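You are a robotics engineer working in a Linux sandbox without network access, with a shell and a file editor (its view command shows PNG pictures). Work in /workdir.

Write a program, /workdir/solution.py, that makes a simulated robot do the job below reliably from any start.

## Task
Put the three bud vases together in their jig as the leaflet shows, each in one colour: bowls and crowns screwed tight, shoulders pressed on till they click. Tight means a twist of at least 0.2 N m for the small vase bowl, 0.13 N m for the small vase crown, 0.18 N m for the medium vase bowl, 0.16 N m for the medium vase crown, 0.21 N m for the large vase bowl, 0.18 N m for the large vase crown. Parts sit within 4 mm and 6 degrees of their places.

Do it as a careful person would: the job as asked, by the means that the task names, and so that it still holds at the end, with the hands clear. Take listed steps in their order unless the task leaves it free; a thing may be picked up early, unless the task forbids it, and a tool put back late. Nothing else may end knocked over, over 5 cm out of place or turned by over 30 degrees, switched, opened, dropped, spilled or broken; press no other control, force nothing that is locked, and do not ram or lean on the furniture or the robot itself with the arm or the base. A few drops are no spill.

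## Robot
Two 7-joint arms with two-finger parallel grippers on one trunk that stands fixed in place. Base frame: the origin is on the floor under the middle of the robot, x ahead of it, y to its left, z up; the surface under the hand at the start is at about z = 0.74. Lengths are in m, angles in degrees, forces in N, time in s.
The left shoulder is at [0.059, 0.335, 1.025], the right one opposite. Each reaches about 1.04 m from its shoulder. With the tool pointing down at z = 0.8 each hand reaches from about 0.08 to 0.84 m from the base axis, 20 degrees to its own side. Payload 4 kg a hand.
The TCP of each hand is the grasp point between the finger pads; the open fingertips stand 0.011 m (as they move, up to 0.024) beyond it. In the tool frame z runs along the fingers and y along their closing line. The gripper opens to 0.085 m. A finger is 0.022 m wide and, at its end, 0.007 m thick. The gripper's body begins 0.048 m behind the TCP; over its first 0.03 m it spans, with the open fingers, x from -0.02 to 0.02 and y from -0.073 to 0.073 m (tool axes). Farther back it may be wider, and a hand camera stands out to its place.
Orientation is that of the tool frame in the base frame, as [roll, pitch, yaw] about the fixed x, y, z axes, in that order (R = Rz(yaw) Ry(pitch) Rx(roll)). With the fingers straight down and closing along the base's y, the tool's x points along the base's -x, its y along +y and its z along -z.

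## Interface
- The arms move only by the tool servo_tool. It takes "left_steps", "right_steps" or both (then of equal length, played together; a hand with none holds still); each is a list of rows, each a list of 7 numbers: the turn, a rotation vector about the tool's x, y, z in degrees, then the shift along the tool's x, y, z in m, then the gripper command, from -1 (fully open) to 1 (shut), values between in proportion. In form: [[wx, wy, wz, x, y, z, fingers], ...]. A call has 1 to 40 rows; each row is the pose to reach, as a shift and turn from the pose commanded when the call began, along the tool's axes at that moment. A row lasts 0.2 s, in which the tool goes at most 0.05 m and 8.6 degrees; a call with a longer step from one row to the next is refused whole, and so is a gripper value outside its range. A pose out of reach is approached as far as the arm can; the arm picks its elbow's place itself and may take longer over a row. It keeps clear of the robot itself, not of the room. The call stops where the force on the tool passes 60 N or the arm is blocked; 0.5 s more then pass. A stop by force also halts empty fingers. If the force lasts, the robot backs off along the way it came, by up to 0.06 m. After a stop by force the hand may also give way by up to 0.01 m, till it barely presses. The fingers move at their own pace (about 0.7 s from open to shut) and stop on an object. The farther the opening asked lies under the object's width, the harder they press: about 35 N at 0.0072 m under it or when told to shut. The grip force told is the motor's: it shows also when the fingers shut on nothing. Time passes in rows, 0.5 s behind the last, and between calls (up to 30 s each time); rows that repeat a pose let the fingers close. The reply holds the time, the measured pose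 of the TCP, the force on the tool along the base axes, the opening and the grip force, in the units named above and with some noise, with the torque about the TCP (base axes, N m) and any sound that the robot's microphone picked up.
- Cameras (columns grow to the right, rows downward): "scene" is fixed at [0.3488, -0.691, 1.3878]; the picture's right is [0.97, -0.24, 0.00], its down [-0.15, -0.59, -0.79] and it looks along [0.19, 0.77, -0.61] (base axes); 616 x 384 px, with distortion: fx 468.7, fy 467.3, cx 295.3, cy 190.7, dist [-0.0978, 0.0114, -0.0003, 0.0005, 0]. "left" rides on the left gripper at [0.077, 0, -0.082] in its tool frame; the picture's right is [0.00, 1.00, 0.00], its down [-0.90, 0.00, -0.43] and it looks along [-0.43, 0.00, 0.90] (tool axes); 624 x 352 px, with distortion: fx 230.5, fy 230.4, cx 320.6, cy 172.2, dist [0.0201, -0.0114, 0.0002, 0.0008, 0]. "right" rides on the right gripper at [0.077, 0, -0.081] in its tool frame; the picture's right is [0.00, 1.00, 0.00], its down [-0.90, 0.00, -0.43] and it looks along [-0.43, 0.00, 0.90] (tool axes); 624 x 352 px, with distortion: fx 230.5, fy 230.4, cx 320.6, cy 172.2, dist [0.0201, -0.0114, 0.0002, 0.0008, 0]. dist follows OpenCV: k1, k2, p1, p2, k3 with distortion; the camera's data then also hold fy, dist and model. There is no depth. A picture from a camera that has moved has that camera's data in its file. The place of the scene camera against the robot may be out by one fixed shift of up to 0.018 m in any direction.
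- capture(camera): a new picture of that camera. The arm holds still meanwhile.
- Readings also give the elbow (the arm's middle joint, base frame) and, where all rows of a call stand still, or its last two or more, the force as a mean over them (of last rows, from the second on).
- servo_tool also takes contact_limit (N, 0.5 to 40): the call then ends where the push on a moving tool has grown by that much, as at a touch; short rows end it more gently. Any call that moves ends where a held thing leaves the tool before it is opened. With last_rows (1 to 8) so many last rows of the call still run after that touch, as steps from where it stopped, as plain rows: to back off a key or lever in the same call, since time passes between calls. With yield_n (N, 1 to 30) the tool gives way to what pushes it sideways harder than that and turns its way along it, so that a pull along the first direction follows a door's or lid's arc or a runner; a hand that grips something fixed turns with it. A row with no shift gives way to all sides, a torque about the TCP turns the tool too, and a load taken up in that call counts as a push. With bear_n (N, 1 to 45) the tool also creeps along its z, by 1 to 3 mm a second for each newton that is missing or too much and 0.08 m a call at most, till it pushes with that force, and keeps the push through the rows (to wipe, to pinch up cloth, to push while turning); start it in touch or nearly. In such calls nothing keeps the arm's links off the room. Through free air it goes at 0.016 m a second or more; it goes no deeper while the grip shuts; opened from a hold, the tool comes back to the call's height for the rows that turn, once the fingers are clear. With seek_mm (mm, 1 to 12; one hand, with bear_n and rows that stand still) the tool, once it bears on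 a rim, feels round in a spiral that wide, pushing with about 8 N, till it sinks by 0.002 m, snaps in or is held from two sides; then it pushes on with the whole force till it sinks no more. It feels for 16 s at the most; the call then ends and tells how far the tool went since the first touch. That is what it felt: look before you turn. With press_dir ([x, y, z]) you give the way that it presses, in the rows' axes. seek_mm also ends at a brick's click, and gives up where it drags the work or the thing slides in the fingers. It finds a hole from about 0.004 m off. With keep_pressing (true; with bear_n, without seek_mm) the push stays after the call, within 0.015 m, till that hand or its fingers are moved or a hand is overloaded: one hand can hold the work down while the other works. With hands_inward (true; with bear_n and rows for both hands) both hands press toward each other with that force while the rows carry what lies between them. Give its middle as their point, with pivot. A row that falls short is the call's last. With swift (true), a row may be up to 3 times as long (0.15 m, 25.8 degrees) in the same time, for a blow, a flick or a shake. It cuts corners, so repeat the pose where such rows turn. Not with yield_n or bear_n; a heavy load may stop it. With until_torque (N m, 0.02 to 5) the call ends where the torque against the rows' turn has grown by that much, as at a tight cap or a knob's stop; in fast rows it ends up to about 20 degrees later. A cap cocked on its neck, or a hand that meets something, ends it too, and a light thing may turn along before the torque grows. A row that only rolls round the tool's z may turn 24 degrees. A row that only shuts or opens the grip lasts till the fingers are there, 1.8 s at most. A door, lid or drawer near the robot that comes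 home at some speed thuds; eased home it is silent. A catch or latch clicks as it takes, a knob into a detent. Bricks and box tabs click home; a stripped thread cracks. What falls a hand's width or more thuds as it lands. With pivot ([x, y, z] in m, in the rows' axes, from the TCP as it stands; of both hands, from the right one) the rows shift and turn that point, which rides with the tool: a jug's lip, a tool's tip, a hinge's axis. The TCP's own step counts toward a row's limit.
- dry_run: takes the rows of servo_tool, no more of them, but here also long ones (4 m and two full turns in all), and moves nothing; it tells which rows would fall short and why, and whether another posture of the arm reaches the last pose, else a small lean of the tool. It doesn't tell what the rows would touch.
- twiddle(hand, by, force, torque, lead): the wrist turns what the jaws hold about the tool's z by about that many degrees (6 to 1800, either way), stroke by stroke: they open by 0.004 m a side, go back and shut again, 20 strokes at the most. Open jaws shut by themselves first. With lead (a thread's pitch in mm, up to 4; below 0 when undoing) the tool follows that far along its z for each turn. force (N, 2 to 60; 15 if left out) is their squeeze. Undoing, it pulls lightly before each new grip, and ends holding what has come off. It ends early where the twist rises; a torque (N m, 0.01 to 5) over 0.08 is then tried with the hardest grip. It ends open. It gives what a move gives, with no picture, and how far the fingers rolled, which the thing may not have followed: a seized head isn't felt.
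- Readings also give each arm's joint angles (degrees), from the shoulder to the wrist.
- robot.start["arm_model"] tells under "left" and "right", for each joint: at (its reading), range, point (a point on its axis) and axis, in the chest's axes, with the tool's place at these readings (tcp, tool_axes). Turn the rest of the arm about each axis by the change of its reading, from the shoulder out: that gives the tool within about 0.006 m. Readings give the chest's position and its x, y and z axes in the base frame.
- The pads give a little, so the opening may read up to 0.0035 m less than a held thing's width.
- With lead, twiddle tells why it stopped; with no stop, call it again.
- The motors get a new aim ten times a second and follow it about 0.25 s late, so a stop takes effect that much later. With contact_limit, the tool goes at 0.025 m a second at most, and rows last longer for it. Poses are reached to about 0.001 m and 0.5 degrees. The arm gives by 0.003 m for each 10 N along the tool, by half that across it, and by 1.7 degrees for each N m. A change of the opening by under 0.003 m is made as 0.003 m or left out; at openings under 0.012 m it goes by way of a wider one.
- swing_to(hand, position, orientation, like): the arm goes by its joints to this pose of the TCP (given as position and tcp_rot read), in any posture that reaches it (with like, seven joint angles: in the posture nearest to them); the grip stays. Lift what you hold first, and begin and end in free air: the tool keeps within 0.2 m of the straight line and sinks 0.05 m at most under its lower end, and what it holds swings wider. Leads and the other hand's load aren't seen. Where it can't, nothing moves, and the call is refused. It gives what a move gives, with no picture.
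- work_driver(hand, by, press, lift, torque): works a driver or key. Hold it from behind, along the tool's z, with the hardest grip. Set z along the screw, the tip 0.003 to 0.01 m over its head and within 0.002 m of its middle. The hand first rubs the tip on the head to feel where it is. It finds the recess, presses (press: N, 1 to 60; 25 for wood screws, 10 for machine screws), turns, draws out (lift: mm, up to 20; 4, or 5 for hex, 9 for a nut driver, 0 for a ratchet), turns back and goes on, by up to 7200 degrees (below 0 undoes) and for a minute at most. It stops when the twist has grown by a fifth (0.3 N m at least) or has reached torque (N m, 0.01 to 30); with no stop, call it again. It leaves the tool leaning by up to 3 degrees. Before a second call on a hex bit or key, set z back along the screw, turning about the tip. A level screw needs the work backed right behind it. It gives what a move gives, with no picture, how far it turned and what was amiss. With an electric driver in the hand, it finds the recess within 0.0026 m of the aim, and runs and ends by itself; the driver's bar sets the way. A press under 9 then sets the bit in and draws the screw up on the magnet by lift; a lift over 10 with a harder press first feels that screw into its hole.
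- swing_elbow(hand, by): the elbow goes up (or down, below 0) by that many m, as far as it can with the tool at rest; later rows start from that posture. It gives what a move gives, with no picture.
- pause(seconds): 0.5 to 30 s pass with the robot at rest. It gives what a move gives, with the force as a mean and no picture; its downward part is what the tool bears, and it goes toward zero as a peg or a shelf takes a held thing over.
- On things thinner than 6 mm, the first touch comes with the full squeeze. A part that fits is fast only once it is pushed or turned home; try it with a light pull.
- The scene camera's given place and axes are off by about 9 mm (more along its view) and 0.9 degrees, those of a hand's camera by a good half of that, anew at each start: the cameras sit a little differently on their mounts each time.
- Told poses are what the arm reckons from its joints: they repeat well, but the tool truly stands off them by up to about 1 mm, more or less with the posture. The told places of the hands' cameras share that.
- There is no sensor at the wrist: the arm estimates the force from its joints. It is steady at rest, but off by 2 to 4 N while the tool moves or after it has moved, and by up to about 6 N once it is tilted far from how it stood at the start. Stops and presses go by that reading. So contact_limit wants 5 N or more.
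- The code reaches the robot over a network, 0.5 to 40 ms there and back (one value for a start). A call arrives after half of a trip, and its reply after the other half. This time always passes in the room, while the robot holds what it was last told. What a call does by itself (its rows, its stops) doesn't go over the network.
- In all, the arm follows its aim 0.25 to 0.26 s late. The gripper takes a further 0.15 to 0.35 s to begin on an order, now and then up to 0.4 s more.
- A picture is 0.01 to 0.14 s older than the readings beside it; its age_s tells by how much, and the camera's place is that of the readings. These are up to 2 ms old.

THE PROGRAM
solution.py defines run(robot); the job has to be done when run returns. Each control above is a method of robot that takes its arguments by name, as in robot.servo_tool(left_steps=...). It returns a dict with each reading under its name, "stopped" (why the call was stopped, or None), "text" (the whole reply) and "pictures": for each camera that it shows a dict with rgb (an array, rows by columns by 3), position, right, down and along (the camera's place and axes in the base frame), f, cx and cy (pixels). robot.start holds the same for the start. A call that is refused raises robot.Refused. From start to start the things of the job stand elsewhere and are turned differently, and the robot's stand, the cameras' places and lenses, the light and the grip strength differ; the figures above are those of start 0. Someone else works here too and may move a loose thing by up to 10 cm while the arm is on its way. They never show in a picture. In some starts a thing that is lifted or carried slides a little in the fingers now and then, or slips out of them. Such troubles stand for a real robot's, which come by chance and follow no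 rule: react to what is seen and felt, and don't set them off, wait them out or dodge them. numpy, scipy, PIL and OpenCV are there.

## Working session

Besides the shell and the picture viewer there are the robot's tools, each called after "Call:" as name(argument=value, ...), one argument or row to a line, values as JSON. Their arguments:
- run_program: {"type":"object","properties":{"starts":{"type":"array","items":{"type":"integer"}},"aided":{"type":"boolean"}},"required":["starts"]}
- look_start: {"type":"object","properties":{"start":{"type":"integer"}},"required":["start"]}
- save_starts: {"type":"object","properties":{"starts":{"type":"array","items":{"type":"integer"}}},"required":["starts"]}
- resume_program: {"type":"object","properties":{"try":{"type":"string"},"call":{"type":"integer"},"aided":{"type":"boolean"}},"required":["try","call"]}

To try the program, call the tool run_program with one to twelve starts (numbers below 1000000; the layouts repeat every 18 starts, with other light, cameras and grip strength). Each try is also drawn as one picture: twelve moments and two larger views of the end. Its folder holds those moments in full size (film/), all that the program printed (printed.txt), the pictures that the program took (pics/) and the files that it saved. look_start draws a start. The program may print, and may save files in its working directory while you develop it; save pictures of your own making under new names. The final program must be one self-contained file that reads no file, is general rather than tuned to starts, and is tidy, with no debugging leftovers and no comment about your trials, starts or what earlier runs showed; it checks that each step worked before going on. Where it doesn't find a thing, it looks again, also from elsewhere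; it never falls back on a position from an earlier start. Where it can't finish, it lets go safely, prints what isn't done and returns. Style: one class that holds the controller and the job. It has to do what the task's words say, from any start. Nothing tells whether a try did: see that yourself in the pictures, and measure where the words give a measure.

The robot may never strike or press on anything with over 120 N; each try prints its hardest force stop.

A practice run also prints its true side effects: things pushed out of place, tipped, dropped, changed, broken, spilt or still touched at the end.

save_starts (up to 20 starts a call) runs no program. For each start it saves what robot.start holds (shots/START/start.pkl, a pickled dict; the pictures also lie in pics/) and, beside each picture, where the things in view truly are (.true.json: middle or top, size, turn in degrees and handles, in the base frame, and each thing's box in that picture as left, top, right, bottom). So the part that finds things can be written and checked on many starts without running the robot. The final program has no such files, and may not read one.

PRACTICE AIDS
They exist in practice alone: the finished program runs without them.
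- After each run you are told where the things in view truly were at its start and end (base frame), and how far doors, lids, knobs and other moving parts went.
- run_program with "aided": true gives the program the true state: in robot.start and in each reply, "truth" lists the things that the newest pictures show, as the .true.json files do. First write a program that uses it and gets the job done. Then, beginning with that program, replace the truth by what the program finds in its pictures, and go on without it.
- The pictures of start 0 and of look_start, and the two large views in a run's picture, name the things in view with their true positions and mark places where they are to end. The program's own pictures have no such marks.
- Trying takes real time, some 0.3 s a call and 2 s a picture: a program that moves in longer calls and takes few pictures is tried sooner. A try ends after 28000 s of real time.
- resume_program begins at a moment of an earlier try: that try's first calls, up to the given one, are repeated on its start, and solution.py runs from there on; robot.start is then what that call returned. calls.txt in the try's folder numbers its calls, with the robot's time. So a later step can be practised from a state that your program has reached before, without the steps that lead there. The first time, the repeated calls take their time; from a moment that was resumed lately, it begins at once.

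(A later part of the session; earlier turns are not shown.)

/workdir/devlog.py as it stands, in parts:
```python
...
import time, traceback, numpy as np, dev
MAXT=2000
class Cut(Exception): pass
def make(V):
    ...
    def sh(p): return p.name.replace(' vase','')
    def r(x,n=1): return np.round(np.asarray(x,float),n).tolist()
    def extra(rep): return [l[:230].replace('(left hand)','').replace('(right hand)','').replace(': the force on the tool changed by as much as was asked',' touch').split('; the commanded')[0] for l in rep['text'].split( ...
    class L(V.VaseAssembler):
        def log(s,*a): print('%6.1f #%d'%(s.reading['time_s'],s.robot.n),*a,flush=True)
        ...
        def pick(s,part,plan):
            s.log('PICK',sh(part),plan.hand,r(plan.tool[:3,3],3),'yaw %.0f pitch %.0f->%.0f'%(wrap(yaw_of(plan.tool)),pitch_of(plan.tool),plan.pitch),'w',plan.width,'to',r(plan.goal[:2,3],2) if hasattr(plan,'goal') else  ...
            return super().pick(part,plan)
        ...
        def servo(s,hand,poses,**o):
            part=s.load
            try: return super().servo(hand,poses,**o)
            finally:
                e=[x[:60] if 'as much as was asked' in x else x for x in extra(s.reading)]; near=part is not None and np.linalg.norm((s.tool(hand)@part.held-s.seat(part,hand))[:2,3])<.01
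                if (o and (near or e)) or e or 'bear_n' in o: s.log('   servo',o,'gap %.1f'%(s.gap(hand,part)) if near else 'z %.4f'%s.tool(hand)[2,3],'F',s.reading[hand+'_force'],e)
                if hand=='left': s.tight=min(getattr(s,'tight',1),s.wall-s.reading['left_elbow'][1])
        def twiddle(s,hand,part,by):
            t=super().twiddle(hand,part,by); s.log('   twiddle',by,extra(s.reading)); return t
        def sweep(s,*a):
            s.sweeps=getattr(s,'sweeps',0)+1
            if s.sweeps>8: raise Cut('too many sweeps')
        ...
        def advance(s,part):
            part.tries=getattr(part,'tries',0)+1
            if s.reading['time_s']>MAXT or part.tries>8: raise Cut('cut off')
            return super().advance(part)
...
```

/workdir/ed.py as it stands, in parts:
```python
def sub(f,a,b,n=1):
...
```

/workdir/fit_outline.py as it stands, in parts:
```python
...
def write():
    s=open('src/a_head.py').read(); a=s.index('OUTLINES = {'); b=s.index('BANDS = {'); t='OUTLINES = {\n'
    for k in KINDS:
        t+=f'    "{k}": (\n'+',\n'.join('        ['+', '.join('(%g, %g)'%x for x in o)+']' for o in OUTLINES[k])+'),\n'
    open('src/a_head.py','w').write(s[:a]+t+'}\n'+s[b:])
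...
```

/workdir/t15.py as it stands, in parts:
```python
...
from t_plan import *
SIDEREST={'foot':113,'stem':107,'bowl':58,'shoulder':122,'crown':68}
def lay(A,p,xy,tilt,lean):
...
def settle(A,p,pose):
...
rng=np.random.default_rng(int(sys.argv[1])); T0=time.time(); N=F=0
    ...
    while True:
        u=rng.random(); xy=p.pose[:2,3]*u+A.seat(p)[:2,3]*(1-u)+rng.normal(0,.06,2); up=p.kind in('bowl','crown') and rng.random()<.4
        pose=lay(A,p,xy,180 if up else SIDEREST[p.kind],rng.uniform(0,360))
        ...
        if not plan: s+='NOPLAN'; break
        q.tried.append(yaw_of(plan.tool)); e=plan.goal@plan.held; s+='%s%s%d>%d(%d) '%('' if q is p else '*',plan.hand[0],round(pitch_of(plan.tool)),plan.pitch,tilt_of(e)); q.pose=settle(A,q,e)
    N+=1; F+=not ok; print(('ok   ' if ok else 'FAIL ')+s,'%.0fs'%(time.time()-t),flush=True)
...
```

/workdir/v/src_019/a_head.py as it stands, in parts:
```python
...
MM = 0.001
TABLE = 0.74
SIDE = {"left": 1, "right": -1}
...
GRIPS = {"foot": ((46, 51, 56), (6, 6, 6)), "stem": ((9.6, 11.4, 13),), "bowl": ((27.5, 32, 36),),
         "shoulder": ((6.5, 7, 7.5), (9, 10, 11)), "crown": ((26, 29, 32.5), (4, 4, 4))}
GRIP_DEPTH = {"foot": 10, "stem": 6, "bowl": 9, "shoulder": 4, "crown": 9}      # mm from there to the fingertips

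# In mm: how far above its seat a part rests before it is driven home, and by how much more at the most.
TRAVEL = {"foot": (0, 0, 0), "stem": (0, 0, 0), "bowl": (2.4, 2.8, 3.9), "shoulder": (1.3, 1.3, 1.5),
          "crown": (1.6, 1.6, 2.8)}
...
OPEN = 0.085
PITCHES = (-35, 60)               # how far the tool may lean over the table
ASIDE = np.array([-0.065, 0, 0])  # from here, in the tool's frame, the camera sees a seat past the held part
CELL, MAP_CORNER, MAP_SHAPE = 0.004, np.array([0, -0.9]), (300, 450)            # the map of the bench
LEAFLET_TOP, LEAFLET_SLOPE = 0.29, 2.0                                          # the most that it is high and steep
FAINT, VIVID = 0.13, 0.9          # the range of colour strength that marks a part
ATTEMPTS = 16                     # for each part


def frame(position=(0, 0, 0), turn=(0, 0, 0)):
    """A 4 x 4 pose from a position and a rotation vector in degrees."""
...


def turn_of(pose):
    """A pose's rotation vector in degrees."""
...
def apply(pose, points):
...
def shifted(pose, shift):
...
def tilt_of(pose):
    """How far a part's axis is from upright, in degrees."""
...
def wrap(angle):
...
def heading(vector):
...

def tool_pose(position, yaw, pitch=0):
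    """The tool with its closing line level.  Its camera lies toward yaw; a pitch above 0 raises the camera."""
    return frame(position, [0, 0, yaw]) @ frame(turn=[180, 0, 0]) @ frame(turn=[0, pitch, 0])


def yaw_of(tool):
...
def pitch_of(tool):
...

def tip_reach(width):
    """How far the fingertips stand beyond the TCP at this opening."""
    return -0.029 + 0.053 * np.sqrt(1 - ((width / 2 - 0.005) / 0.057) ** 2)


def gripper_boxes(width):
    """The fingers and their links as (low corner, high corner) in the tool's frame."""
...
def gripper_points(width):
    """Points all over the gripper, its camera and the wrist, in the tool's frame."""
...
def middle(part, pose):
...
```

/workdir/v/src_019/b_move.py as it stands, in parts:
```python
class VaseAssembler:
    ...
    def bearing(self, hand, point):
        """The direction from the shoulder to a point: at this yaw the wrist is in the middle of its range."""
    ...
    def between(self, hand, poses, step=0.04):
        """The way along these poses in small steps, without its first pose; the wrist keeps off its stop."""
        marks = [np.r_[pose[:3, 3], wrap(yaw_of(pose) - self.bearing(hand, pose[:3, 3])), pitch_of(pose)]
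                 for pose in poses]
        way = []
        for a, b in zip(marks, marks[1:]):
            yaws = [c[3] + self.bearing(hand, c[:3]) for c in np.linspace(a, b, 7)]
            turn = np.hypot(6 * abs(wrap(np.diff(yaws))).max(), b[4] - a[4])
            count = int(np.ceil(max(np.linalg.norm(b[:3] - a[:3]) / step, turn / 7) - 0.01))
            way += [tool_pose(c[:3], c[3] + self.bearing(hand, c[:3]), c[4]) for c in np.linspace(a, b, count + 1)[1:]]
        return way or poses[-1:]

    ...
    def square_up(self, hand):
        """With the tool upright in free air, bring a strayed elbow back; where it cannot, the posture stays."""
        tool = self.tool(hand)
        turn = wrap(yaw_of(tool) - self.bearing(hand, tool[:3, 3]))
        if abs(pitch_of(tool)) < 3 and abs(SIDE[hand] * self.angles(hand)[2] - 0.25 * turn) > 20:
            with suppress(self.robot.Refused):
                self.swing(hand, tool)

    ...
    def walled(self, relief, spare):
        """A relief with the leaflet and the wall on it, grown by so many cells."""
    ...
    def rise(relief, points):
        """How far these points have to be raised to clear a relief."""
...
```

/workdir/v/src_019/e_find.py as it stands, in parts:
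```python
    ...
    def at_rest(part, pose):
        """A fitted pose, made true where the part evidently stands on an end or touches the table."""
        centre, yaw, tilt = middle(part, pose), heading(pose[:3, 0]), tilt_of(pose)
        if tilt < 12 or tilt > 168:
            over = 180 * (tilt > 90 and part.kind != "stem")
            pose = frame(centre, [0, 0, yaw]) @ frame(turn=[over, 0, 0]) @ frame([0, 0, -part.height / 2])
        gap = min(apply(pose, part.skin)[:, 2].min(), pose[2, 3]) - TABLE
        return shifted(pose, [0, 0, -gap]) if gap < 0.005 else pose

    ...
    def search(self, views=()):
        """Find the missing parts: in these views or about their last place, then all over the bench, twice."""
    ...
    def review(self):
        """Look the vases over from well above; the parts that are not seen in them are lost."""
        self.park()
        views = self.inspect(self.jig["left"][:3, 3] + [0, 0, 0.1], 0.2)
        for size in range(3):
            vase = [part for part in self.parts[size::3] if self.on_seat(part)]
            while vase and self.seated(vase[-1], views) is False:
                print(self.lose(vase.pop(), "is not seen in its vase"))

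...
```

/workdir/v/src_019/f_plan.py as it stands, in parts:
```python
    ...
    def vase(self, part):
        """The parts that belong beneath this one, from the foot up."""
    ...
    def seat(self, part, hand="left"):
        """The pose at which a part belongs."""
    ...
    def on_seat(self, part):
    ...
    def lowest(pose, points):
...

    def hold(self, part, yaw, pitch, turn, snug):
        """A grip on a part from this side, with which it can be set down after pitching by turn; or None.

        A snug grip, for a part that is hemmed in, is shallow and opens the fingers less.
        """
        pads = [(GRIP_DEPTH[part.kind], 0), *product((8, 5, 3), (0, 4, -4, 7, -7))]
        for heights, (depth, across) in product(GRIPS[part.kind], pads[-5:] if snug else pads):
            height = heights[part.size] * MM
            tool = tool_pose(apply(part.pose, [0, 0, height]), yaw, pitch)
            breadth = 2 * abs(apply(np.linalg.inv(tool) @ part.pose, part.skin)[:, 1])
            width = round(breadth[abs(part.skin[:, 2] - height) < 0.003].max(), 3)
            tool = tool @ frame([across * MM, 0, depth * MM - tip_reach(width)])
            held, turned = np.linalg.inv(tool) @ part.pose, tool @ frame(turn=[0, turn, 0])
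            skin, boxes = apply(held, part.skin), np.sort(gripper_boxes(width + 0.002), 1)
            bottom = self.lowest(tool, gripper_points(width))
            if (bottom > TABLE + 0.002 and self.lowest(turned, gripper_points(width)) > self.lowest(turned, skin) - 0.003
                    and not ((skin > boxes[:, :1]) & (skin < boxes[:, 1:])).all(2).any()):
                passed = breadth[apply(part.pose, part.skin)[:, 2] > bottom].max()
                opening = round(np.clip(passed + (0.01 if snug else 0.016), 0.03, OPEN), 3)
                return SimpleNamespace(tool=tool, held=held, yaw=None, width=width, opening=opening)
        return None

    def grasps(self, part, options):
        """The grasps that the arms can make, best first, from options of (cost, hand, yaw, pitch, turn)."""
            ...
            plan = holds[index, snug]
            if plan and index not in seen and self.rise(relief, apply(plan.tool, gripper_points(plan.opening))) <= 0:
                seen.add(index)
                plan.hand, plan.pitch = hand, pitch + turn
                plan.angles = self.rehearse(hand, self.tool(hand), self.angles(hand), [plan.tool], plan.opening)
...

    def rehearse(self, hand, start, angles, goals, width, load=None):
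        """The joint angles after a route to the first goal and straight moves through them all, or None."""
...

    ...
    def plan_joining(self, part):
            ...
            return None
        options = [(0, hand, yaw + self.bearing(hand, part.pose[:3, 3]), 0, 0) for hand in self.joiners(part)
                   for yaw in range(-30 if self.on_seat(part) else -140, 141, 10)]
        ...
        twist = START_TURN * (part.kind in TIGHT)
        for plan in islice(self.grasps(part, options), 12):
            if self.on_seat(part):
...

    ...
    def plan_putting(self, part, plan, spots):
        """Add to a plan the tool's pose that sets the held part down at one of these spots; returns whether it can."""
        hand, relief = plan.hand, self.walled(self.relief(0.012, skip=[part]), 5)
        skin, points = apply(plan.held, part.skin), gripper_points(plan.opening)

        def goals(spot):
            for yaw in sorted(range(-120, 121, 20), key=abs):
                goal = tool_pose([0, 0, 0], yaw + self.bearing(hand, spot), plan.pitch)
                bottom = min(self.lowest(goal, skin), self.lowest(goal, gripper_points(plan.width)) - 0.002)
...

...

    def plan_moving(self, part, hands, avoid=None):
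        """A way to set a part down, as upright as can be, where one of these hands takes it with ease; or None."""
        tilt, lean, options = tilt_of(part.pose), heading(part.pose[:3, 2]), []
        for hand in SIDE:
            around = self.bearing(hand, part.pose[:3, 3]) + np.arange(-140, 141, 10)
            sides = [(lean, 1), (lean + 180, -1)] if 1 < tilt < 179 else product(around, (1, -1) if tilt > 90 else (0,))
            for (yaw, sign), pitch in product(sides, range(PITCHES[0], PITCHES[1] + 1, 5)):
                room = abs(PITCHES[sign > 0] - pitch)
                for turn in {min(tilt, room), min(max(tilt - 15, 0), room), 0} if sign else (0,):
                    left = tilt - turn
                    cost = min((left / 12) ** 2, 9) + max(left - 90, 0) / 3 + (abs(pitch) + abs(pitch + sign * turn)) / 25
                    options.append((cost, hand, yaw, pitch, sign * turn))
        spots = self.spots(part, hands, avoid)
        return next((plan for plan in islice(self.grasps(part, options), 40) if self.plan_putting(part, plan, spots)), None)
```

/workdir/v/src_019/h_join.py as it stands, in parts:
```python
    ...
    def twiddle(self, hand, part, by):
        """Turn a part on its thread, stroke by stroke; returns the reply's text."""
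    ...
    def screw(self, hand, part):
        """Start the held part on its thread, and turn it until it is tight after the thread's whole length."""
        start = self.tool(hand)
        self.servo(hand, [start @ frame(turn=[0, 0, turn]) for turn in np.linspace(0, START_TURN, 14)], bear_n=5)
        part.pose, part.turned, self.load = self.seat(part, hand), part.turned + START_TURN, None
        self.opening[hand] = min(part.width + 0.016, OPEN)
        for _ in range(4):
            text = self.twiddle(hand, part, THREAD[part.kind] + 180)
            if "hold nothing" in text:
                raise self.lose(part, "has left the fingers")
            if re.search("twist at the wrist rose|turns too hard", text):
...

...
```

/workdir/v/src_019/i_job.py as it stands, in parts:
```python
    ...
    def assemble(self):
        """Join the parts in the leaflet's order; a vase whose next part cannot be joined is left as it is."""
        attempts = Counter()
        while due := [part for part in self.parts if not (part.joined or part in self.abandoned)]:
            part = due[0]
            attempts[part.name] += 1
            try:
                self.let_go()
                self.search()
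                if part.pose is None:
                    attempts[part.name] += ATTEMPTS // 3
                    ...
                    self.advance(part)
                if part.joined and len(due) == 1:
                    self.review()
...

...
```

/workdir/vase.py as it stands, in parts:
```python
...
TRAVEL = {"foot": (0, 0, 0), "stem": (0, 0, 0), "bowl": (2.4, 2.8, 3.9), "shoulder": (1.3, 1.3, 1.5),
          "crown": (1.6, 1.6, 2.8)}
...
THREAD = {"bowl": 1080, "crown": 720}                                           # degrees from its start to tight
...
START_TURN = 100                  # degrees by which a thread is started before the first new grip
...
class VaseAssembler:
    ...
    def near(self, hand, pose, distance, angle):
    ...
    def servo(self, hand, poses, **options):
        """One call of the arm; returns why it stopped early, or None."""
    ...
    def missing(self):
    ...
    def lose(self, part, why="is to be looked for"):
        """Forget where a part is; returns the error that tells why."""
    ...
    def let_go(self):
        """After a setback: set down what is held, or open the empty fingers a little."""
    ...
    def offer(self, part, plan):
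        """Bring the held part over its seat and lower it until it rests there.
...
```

View /workdir/v/s.png

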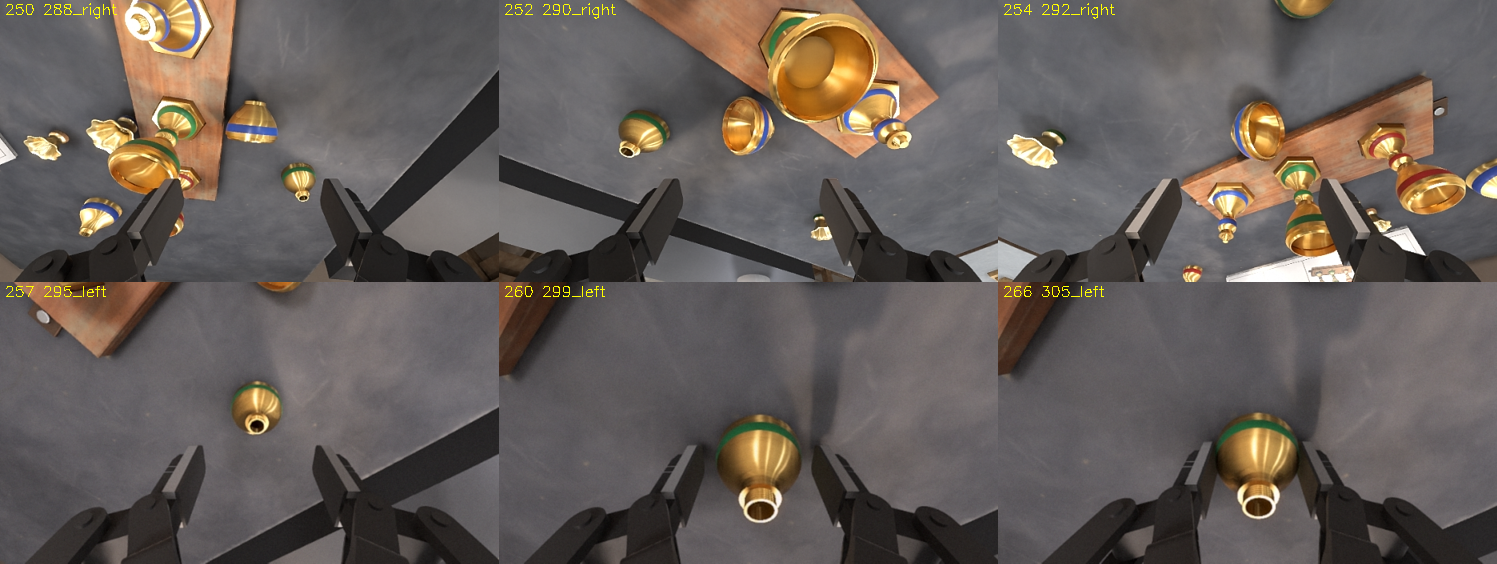

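```bash
cd /workdir; python3 - <<'E'
from ed import sub
sub('a_head.py','''def tool_pose(position, yaw, pitch=0):
    """The tool with its closing line level.  Its camera lies toward yaw; a pitch above 0 raises the camera."""
    return frame(position, [0, 0, yaw]) @ frame(turn=[180, 0, 0]) @ frame(turn=[0, pitch, 0])
''','''def tool_pose(position, yaw, pitch=0, roll=0):
    """The tool with its camera toward yaw.  A pitch above 0 raises the camera; a roll slopes the closing line."""
    return frame(position, [0, 0, yaw]) @ frame(turn=[180 + roll, 0, 0]) @ frame(turn=[0, pitch, 0])


def spun(pose, axis, angle):
    """A pose turned about the z axis of another one."""
    return axis @ frame(turn=[0, 0, angle]) @ np.linalg.inv(axis) @ pose
''')
sub('a_head.py','''def tip_reach(width):''','''def roll_of(tool):
    return -np.degrees(np.arcsin(tool[2, 1]))


def tip_reach(width):''')
sub('b_move.py','''        marks = [np.r_[pose[:3, 3], wrap(yaw_of(pose) - self.bearing(hand, pose[:3, 3])), pitch_of(pose)]
                 for pose in poses]''','''        marks = [np.r_[pose[:3, 3], wrap(yaw_of(pose) - self.bearing(hand, pose[:3, 3])), pitch_of(pose), roll_of(pose)]
                 for pose in poses]''')
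sub('b_move.py','''            turn = np.hypot(6 * abs(wrap(np.diff(yaws))).max(), b[4] - a[4])
''','''            turn = np.hypot(6 * abs(wrap(np.diff(yaws))).max() + abs(b[5] - a[5]), b[4] - a[4])
''')
sub('b_move.py','''            way += [tool_pose(c[:3], c[3] + self.bearing(hand, c[:3]), c[4]) for c in np.linspace(a, b, count + 1)[1:]]''','''            marks = np.linspace(a, b, count + 1)[1:]
            way += [tool_pose(c[:3], c[3] + self.bearing(hand, c[:3]), *c[4:]) for c in marks]''')
sub('b_move.py','''            marks = np.linspace(a, b, count + 1)[1:]
            way += [tool_pose(c[:3], c[3] + self.bearing(hand, c[:3]), *c[4:]) for c in marks]''','''            steps = np.linspace(a, b, count + 1)[1:]
            way += [tool_pose(c[:3], c[3] + self.bearing(hand, c[:3]), *c[4:]) for c in steps]''')
sub('b_move.py','''        if abs(pitch_of(tool)) < 3 and abs(''','''        if tilt_of(tool) > 177 and abs(''')
s=open('src/f_plan.py').read()
a=s.index('    def hold('); b=s.index('    def rehearse(')
s=s[:a]+'''    def hold(self, part, yaw, pitch, turn, spin, snug):
        """A grip on a part with which it can be set down after pitching by turn; or None.

        The hand comes from the side given by yaw and pitch, spun about the part's axis.
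        A snug grip, for a part that is hemmed in, is shallow and opens the fingers less.
        """
        pads = [(GRIP_DEPTH[part.kind], 0), *product((8, 5, 3), (0, 4, -4, 7, -7))]
        for heights, (depth, across) in product(GRIPS[part.kind], pads[-5:] if snug else pads):
            height = heights[part.size] * MM
            tool = spun(tool_pose(apply(part.pose, [0, 0, height]), yaw, pitch), part.pose, spin)
            breadth = 2 * abs(apply(np.linalg.inv(tool) @ part.pose, part.skin)[:, 1])
            width = round(breadth[abs(part.skin[:, 2] - height) < 0.003].max(), 3)
            tool = tool @ frame([across * MM, 0, depth * MM - tip_reach(width)])
            held, turned = np.linalg.inv(tool) @ part.pose, tool_pose([0, 0, 0], 0, pitch + turn)
            skin, boxes = apply(held, part.skin), np.sort(gripper_boxes(width + 0.002), 1)
            if (self.lowest(tool, gripper_points(width)) > TABLE + 0.002
                    and self.lowest(turned, gripper_points(width)) > self.lowest(turned, skin) - 0.003
                    and not ((skin > boxes[:, :1]) & (skin < boxes[:, 1:])).all(2).any()):
                inside = skin[skin[:, 2] < tip_reach(width) + 0.002]
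                entering = inside[:, 1] + (tip_reach(width) - inside[:, 2]) * tool[2, 1] / tool[2, 2]
                passed = 2 * max(abs(inside[:, 1]).max(), abs(entering).max())
                opening = round(np.clip(passed + (0.01 if snug else 0.016), 0.03, OPEN), 3)
                if opening > passed + 0.006:
                    return SimpleNamespace(tool=tool, held=held, yaw=None, width=width, opening=opening)
        return None

    def grasps(self, part, options, tiers):
        """The grasps that the arms can make, best first, from options of (cost, hand, yaw, pitch, turn, spin)."""
        skip = [part] + (self.vase(part) if self.on_seat(part) else [])
        tiers = [(cost, self.walled(self.relief(margin, skip=skip), spare), snug) for cost, margin, spare, snug in tiers]
        queue, holds, seen = [], {}, set()
        for index, (cost, hand, yaw, pitch, _, spin) in enumerate(options):
            tool = spun(tool_pose(middle(part, part.pose), yaw, pitch), part.pose, spin)
            stretch, yaw = self.stretch(hand, shifted(tool, [0, 0, 0.09])), yaw_of(tool)
            if stretch < 0.735 and abs(roll_of(tool)) < MOST_ROLL and PITCHES[0] - 1 < pitch_of(tool) < PITCHES[1] + 1:
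                cost += abs(wrap(yaw - self.bearing(hand, part.pose[:3, 3]))) / 150 + max(stretch - 0.67, 0) * 40
                cost += 0.3 * (hand != self.busy) + sum(0.4 * (abs(wrap(yaw - old)) < 25) for old in part.tried)
                queue += [(cost + abs(roll_of(tool)) / 12 + extra, index, relief, snug) for extra, relief, snug in tiers]
        for _, index, relief, snug in sorted(queue, key=lambda entry: entry[0]):
            _, hand, *side = options[index]
            if (*side, snug) not in holds:
                holds[(*side, snug)] = self.hold(part, *side, snug)
            grip = holds[(*side, snug)]
            if grip and index not in seen and self.rise(relief, apply(grip.tool, gripper_points(grip.opening))) <= 0:
                seen.add(index)
                angles = self.rehearse(hand, self.tool(hand), self.angles(hand), [grip.tool], grip.opening)
                if angles is not None:
                    yield SimpleNamespace(**vars(grip), hand=hand, pitch=side[1] + side[2], angles=angles)

'''+s[b:]
s=s.replace('''options = [(0, hand, yaw + self.bearing(hand, part.pose[:3, 3]), 0, 0) for hand''','''options = [(0, hand, yaw + self.bearing(hand, part.pose[:3, 3]), 0, 0, 0) for hand''')
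s=s.replace('islice(self.grasps(part, options), 12)','islice(self.grasps(part, options, CLEARANCES[:-1]), 12)')
s=s.replace('''        def goals(spot):
            for yaw in sorted(range(-120, 121, 20), key=abs):
''','''        level = tool_pose([0, 0, 0], 0, plan.pitch) @ plan.held
        lean = heading(level[:3, 2])
        yaws = sorted(range(-120, 121, 20), key=abs)
        if tilt_of(level) > STEADY[part.kind]:
            yaws = sorted(yaws, key=lambda yaw: abs(abs(wrap(yaw + lean)) - 45))[:6]

        def goals(spot):
            for yaw in yaws:
''')
s=s.replace('''        """Add to a plan the tool's pose that sets the held part down at one of these spots; returns whether it can."""''','''        """Add to a plan the tool's pose that sets the held part down at one of these spots; returns whether it can.

        A part that will not stand yet is laid to point aslant from the shoulder, which suits the next grip.
        """''')
s=s.replace('''gripper_points(plan.opening)

        level''','''gripper_points(plan.opening)
        level''')
a=s.index('    def plan_moving(')
s=s[:a]+'''    def plan_moving(self, part, hands, avoid=None):
        """A way to set a part down, as upright as can be, where one of these hands takes it with ease; or None."""
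        tilt, lean, options = tilt_of(part.pose), heading(part.pose[:3, 2]), []
        for hand in SIDE:
            around = self.bearing(hand, part.pose[:3, 3]) + np.arange(-140, 141, 10)
            if 1 < tilt < 179:
                sides = [(lean + 90 - 90 * sign, sign, spin) for sign in (1, -1) for spin in range(-45, 46, 15)]
            else:
                sides = product(around, (1, -1, 0) if tilt > 90 else (0,), (0,))
            for (yaw, sign, spin), pitch in product(sides, range(PITCHES[0], PITCHES[1] + 1, 5)):
                room = abs(PITCHES[sign > 0] - pitch) * abs(sign)
                for turn in {min(tilt, room), min(max(tilt - 15, 0), room), 0}:
                    left, cost = tilt - turn, (abs(pitch) + abs(pitch + sign * turn)) / 25
                    if left <= STEADY[part.kind]:
                        options.append((cost + (left / 15) ** 2, hand, yaw, pitch, sign * turn, spin))
                    elif tilt > 150 and left <= 110:
                        options.append((cost + abs(left - 85) / 5, hand, yaw, pitch, sign * turn, spin))
                    elif not turn and pitch % 10 == 0:
                        options.append((cost + 12, hand, yaw, pitch, 0, spin))
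        spots = self.spots(part, hands, avoid)
        plans = islice(self.grasps(part, options, CLEARANCES), 60)
        return next((plan for plan in plans if self.plan_putting(part, plan, spots)), None)
'''
open('src/f_plan.py','w').write(s)
sub('a_head.py','''PITCHES = (-35, 60)               # how far the tool may lean over the table
''','''PITCHES = (-35, 60)               # how far the tool may lean over the table
MOST_ROLL = 35                    # and how far to its side
''')
sub('a_head.py','''
# In mm: how far above its seat''','''STEADY = {"foot": 30, "stem": 16, "bowl": 16, "shoulder": 32, "crown": 16}      # the tilt from which it rights itself

# Room around a grip, from ample to snug: (cost, margin to things in m, margin to the leaflet in cells, snug).
CLEARANCES = ((0, 0.02, 5, False), (0.8, 0.012, 4, False), (2.5, 0.004, 2, False), (3.5, 0.002, 1, True))

# In mm: how far above its seat''')
sub('e_find.py','''        centre, yaw, tilt = middle(part, pose), heading(pose[:3, 0]), tilt_of(pose)
        if tilt < 12 or tilt > 168:
            over = 180 * (tilt > 90 and part.kind != "stem")
            pose = frame(centre, [0, 0, yaw]) @ frame(turn=[over, 0, 0]) @ frame([0, 0, -part.height / 2])''','''        if part.kind == "stem" and tilt_of(pose) > 90:      # its two ends are alike
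            pose = pose @ frame([0, 0, part.height], [180, 0, 0])
        centre, yaw, tilt = middle(part, pose), heading(pose[:3, 0]), tilt_of(pose)
        if tilt < 12 or tilt > 168:
            pose = frame(centre, [0, 0, yaw]) @ frame(turn=[180 * (tilt > 90), 0, 0]) @ frame([0, 0, -part.height / 2])''')
s=open('t15.py').read()
s=s.replace("'stem':107","'stem':73").replace("u=rng.random();","u=rng.random()**2;").replace("rng.normal(0,.06,2)","rng.normal(0,.04,2)")
s=s.replace("s+='%s%s%d>%d(%d) '%('' if q is p else '*',plan.hand[0],round(pitch_of(plan.tool)),plan.pitch,tilt_of(e))","s+='%s%s%d/%d>%d(%d) '%('' if q is p else '*',plan.hand[0],round(pitch_of(plan.tool)),round(roll_of(plan.tool)),plan.pitch,tilt_of(e))")
open('t15.py','w').write(s)
E
python3 build.py; python3 lint.py; (timeout 200 python3 t15.py 1 120 > v/t15a.txt 2>&1 & timeout 200 python3 t15.py 2 120 > v/t15b.txt 2>&1; wait); tail -n 3 v/t15a.txt v/t15b.txt; grep -h FAIL v/t15[ab].txt | cut -c1-220; awk '{print $NF}' v/t15[ab].txt | sort -n | tail -5
```

```text
long lines: [315, 635, 848, 920, 948, 1049, 1057, 1151, 1314]
==> v/t15a.txt <==
ok   1 large vase foot      at [-0.11  0.01] tilt 113 lean    3: r0/0>0(113) r-26/-14>60(28)  1s
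ok   12 large vase crown     at [0.14 0.1 ] tilt  68 lean   70: l-5/0>60(3)  4s
3 of 108

==> v/t15b.txt <==
ok   3 small vase crown     at [-0.07  0.11] tilt 180 lean -116: r60/0>-35(85) r-5/0>60(2)  4s
ok   12 medium vase crown    at [ 0.08 -0.07] tilt 180 lean -177: l-35/0>60(85) r-5/0>60(3)  2s
2 of 108
FAIL 1 large vase stem      at [ 0.07 -0.11] tilt  73 lean -103: *r5/0>5(0) *r10/0>10(0) *r0/0>0(0) NOPLAN 3s
FAIL 13 small vase stem      at [-0.06  0.06] tilt  73 lean  132: NOPLAN 1s
FAIL 13 medium vase stem     at [0.06 0.17] tilt  73 lean  -16: *r10/0>10(0) NOPLAN 1s
FAIL 0 small vase stem      at [0.07 0.09] tilt  73 lean  -23: *l0/0>0(0) NOPLAN 1s
FAIL 5 small vase stem      at [-0.06  0.08] tilt  73 lean  108: NOPLAN 1s
7s
8s
9s
108
108
```

```bash
cd /workdir; python3 - <<'E'
from ed import sub
sub('f_plan.py','''    def hold(self, part, yaw, pitch, turn, spin, snug):
        """A grip on a part with which it can be set down after pitching by turn; or None.

        The hand comes from the side given by yaw and pitch, spun about the part's axis.
        A snug grip, for a part that is hemmed in, is shallow and opens the fingers less.
        """
        pads = [(GRIP_DEPTH[part.kind], 0), *product((8, 5, 3), (0, 4, -4, 7, -7))]
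        for heights, (depth, across) in product(GRIPS[part.kind], pads[-5:] if snug else pads):
            height = heights[part.size] * MM
            tool = spun(tool_pose(apply(part.pose, [0, 0, height]), yaw, pitch), part.pose, spin)
            breadth = 2 * abs(apply(np.linalg.inv(tool) @ part.pose, part.skin)[:, 1])
            width = round(breadth[abs(part.skin[:, 2] - height) < 0.003].max(), 3)
''','''    def holds(self, part, yaw, pitch, turn, spin, snug):
        """The grips on a part with which it can be set down after pitching by turn, best first.

        The hand comes from the side given by yaw and pitch, spun about the part's axis.  A snug grip, for a
        part that is hemmed in, is shallow and opens the fingers less; it may pinch the part askew.
        """
        pads = [(GRIP_DEPTH[part.kind], 0), *product((8, 5, 3), (0, 4, -4, 7, -7))]
        for heights, (depth, across) in product(GRIPS[part.kind], pads[-5:] if snug else pads):
            height = heights[part.size] * MM
            tool = spun(tool_pose(apply(part.pose, [0, 0, height]), yaw, pitch), part.pose, spin)
            breadth = 2 * abs(apply(np.linalg.inv(tool) @ part.pose, part.skin)[:, 1])
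            askew = snug and abs(tool[:3, 1] @ part.pose[:3, 2]) > 0.05
            width = round(breadth[askew | (abs(part.skin[:, 2] - height) < 0.003)].max(), 3)
''')
sub('f_plan.py','''                    return SimpleNamespace(tool=tool, held=held, yaw=None, width=width, opening=opening)
        return None
''','''                    yield SimpleNamespace(tool=tool, held=held, yaw=None, width=width, opening=opening)
''')
sub('f_plan.py','''            if (*side, snug) not in holds:
                holds[(*side, snug)] = self.hold(part, *side, snug)
            grip = holds[(*side, snug)]
            if grip and index not in seen and self.rise(relief, apply(grip.tool, gripper_points(grip.opening))) <= 0:
                seen.add(index)
''','''            if (*side, snug) not in grips:
                grips[(*side, snug)] = list(islice(self.holds(part, *side, snug), 5 if snug else 1))
            grip = index not in seen and next((grip for grip in grips[(*side, snug)] if self.rise(
                relief, apply(grip.tool, gripper_points(grip.opening))) <= 0), None)
            if grip:
                seen.add(index)
''')
sub('f_plan.py','queue, holds, seen = [], {}, set()','queue, grips, seen = [], {}, set()')
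sub('f_plan.py','''                sides = [(lean + 90 - 90 * sign, sign, spin) for sign in (1, -1) for spin in range(-45, 46, 15)]
''','''                sides = [(lean + 90 - 90 * sign, sign, spin) for sign in (1, -1) for spin in range(-45, 46, 15)]
                options += [(20, hand, yaw, pitch, 0, 0) for yaw in around for pitch in (0, -15, 20)]
''')
sub('h_join.py','''        start = self.tool(hand)
        self.servo(hand, [start @ frame(turn=[0, 0, turn]) for turn in np.linspace(0, START_TURN, 14)], bear_n=5)
        part.pose, part.turned, self.load = self.seat(part, hand), part.turned + START_TURN, None
        self.opening[hand] = min(part.width + 0.016, OPEN)
        for _ in range(4):
            text = self.twiddle(hand, part, THREAD[part.kind] + 180)
            if "hold nothing" in text:
''','''        start, seat = self.tool(hand), self.seat(part, hand)
        self.servo(hand, [spun(start, seat, -turn) for turn in np.linspace(0, START_TURN, 14)], bear_n=5)
        part.pose, part.turned, self.load = seat, part.turned + START_TURN, None
        self.opening[hand] = min(part.width + 0.016, OPEN)
        proper = next(self.holds(part, yaw_of(self.tool(hand)), 0, 0, 0, False)).tool
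        proper = shifted(proper, [0, 0, TRAVEL[part.kind][part.size] * MM])
        if not self.near(hand, proper, 0.002, 2):
            self.grip(hand, self.opening[hand])
            self.settle(hand, proper)
        for _ in range(4):
            text = self.twiddle(hand, part, THREAD[part.kind] + 180)
            if re.search("(hold|on) nothing", text):
''')
sub('e_find.py','''            vase = [part for part in self.parts[size::3] if self.on_seat(part)]
''','''            vase = [part for part in self.parts[size::3] if self.on_seat(part)]
''')
E
python3 build.py; python3 lint.py; (timeout 200 python3 t15.py 1 120 > v/t15a.txt 2>&1 & timeout 200 python3 t15.py 2 120 > v/t15b.txt 2>&1; wait); tail -qn 1 v/t15a.txt v/t15b.txt; grep -h FAIL v/t15[ab].txt | cut -c1-220; grep -h "^[oF]" v/t15[ab].txt | awk '{print $NF}' | sort -n | tail -3;  grep -h "stem" v/t15[ab].txt | head -20
```

```text
long lines: [315, 635, 848, 920, 948, 1049, 1057, 1152, 1316]
0 of 103
0 of 107
8s
9s
9s
ok   5 medium vase stem     at [-0.09  0.36] tilt  73 lean  -38: l-10/0>60(3)  2s
ok   1 medium vase stem     at [0.06 0.25] tilt  73 lean  -55: l-10/0>60(3)  0s
ok   0 large vase stem      at [0.2  0.25] tilt  73 lean   14: l0/0>60(12)  0s
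ok   1 large vase stem      at [ 0.07 -0.11] tilt  73 lean -103: r0/0>0(73) r39/-14>-33(0)  2s
ok   13 medium vase stem     at [0.09 0.09] tilt  73 lean -179: r30/0>-35(8)  1s
ok   13 small vase stem      at [-0.15  0.12] tilt  73 lean  128: l30/0>-35(8)  0s
ok   12 small vase stem      at [ 0.08 -0.23] tilt  73 lean  -96: r35/0>-35(2)  0s
ok   0 large vase stem      at [-0.1  -0.07] tilt  73 lean  -83: l-9/14>60(3)  1s
ok   5 large vase stem      at [-0.09 -0.05] tilt  73 lean   40: r-4/-14>53(15)  0s
ok   5 small vase stem      at [-0.14 -0.01] tilt  73 lean  107: l35/0>-35(3)  0s
ok   0 large vase stem      at [-0.03 -0.18] tilt  73 lean  -47: l-5/0>60(8)  0s
ok   13 small vase stem      at [-0.06  0.06] tilt  73 lean  132: r0/0>0(73) r-10/0>60(2)  2s
ok   0 large vase stem      at [0.14 0.11] tilt  73 lean   75: l-10/0>60(3)  1s
ok   3 small vase stem      at [0.12 0.06] tilt  73 lean  -12: l0/0>60(12)  2s
ok   5 small vase stem      at [ 0.1 -0. ] tilt  73 lean  -21: l1/14>60(13)  1s
ok   3 small vase stem      at [0.07 0.11] tilt  73 lean    6: l-10/0>60(3)  2s
ok   1 medium vase stem     at [-0.03  0.19] tilt  73 lean  139: l35/0>-35(3)  0s
ok   3 small vase stem      at [0.05 0.18] tilt  73 lean   75: l35/0>-35(3)  0s
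ok   13 large vase stem      at [0.16 0.07] tilt  73 lean  -27: r0/0>60(13)  0s
ok   0 large vase stem      at [ 0.09 -0.03] tilt  73 lean  -42: l-10/0>60(2)  1s
```

```bash
cd /workdir; python3 - <<'E'
from ed import sub
sub('a_head.py','''ATTEMPTS = 16                     # for each part
''','''ATTEMPTS = 16                     # for each part
PATIENCE = 3300                   # s for the whole job
''')
sub('i_job.py','''            part = due[0]
            attempts[part.name] += 1
            try:
                self.let_go()
                self.search()
''','''            if self.reading["time_s"] > PATIENCE:
                raise RuntimeError("the job takes too long")
            part = due[0]
            attempts[part.name] += 1
            try:
                self.let_go()
                if part.pose is None or self.missing() != sought:
                    self.search()
                    sought = self.missing()
''')
sub('i_job.py','attempts = Counter()\n','attempts, sought = Counter(), self.missing()\n')
sub('i_job.py','if part.joined and len(due) == 1:','if all(other.joined for other in self.parts):')
s=open('devlog.py').read()
s=s.replace("MAXT=2000","MAXT=2400\nimport os\nTORTURE=os.path.exists('/workdir/TORTURE')\nif TORTURE: MAXT=2900")
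s=s.replace("""            part=s.load
            try: return""","""            part=s.load
            if TORTURE and part and not o and len(poses)>=8 and not getattr(part,'tested',0) and getattr(s,'offering',0):
                part.tested=1; s.rng=getattr(s,'rng',None) or np.random.default_rng(int(s.robot.start['left_position'][0]*1e4))
                if s.rng.random()<.5:
                    k=s.rng.integers(3,len(poses)-1); back=np.linalg.inv(s.tool(hand))
                    rows=[[*map(float,turn_of(back@p)),*map(float,(back@p)[:3,3]),1. if i<k-2 else max(-1.,1-2*(part.width+.012)/OPEN)] for i,p in enumerate(poses[:k+1])]
                    s.reading=s.robot.servo_tool(**{hand+'_steps':rows}); s.load=None; s.opening[hand]=min(OPEN,part.width+.012)
                    s.log('   DROP',sh(part),'row',k,'of',len(poses),'rel',r((s.tool(hand)@part.held)[:3,3]-s.jig[hand][:3,3],3),extra(s.reading))
                    part.pose=frame([*s.tool(hand)[:2,3],TABLE]); raise s.lose(part,'was dropped (test)')
            try: return""")
s=s.replace("""        def twiddle(""","""        def offer(s,*a):
            s.offering=1
            try: return super().offer(*a)
            finally: s.offering=0
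        def screw(s,hand,part):
            super().screw(hand,part)
            if TORTURE and (part.kind,part.size) in (('bowl',0),('crown',2)):
                o=s.opening[hand]; s.grip(hand,0); t=s.tool(hand); q=[s.reading[hand+'_torque'][2]]
                for i in range(1,7): s.servo(hand,[t@frame(turn=[0,0,-1.5*i])]*2); q.append(s.reading[hand+'_torque'][2])
                s.log('   UNDO torque',q); s.grip(hand,o); s.twiddle(hand,part,200); s.grip(hand,o)
        def twiddle(""")
s=s.replace("part.tries>8","part.tries>11").replace("'yaw %.0f pitch %.0f->%.0f'%(wrap(yaw_of(plan.tool)),pitch_of(plan.tool),plan.pitch)","'yaw %.0f roll %.0f pitch %.0f->%.0f'%(wrap(yaw_of(plan.tool)),roll_of(plan.tool),pitch_of(plan.tool),plan.pitch)")
open('devlog.py','w').write(s)
E
grep -n "SimpleNamespace" src/d_see.py | head; python3 - <<'E'
from types import SimpleNamespace as S
import numpy as np
a=S(kind='a',x=np.zeros(3)); b=S(kind='a',x=np.zeros(3))
print([a]!=[a])
E
python3 mkdev.py; python3 lint.py; timeout 280 python3 t_plan.py r0 r1 r3 r5 r12 r13 2 4 8 9 10 15
```

```text
17:        return SimpleNamespace(kind=kind, size=size, name=f"{SIZES[size]} vase {kind}", rings=rings, levels=levels,
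113:        return SimpleNamespace(view=view, box=box, scale=scale, size=placed[0][0].size,
False
long lines: [316, 636, 849, 921, 949, 1050, 1058, 1153, 1317]
r0 [0.511 0.08 ] 2s L0 L0 L0 L0 R0 L0 r0>L0 R0 R0 L0 L0 r15>R-45 L0 R0 l25>L0
r1 [ 0.561 -0.021] 2s L0 L0 L0 R0 L0 R0 R0 R0 r20>R0 R0 r25>L0 R-30 R0 R0 l45>R0
r3 [0.511 0.031] 1s L0 L0 L0 L0 L0 R0 R0 R0 R0 R0 L0 R-45 L0 r25>R0 L0
r5 [0.611 0.079] 5s L0 L0 L0 r0>L0 L0 L0 L0 r10>L0 R0 r60>L0 L0 r20>R30 l20>L0 L0 l20>R0
r12 [0.561 0.08 ] 2s L0 L0 L0 r0>L0 L0 l15>R0 L0 R0 r15>R0 L0 L0 L-45 L0 r30>R0 L0
r13 [ 0.562 -0.119] 2s L0 L0 l0>R0 L0 R0 R0 R0 R0 R0 R0 r15>R0 R-45 l20>L0 R0 l0>R0
2 [ 0.56  -0.033] 12s L0 L0 l20>L0 L0 L0 l0>R0 R0 R0 R0 R0 L0 l5>R-45 l15>L0 R0 R0
4 [ 0.566 -0.042] 3s L0 L0 l0>R0 R0 L0 r25>R0 R0 L0 R0 R0 L0 R-45 l-15>L0 r40>R0 l0>R0
8 [ 0.611 -0.081] 12s L0 l0>R0 l25>R0 r15>R0 R0 R0 r15>R0 R0 R0 R0 R0 R-45 L0 R0 l15>R0
9 [ 0.563 -0.024] 13s L0 L0 L0 L0 l15>L0 l0>R0 r15>R0 R0 R0 R0 l20>L0 R-45 L0 R0 l0>R0
10 [ 0.611 -0.069] 13s L0 L0 l20>R0 r15>R0 l10>R0 R0 R0 R0 R0 r15>R0 l25>R0 r35>R-45 r-15>L0 r20>R0 l0>R0
15 [ 0.605 -0.015] 13s L0 L0 l0>R0 L0 l15>L0 l0>R0 r10>L0 R0 R0 r20>L0 l15>L0 r15>R-45 L0 R0 l0>R0
```

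```bash
cd /workdir; touch TORTURE; cp -r src v/src_022
```

```text
(no output)
```

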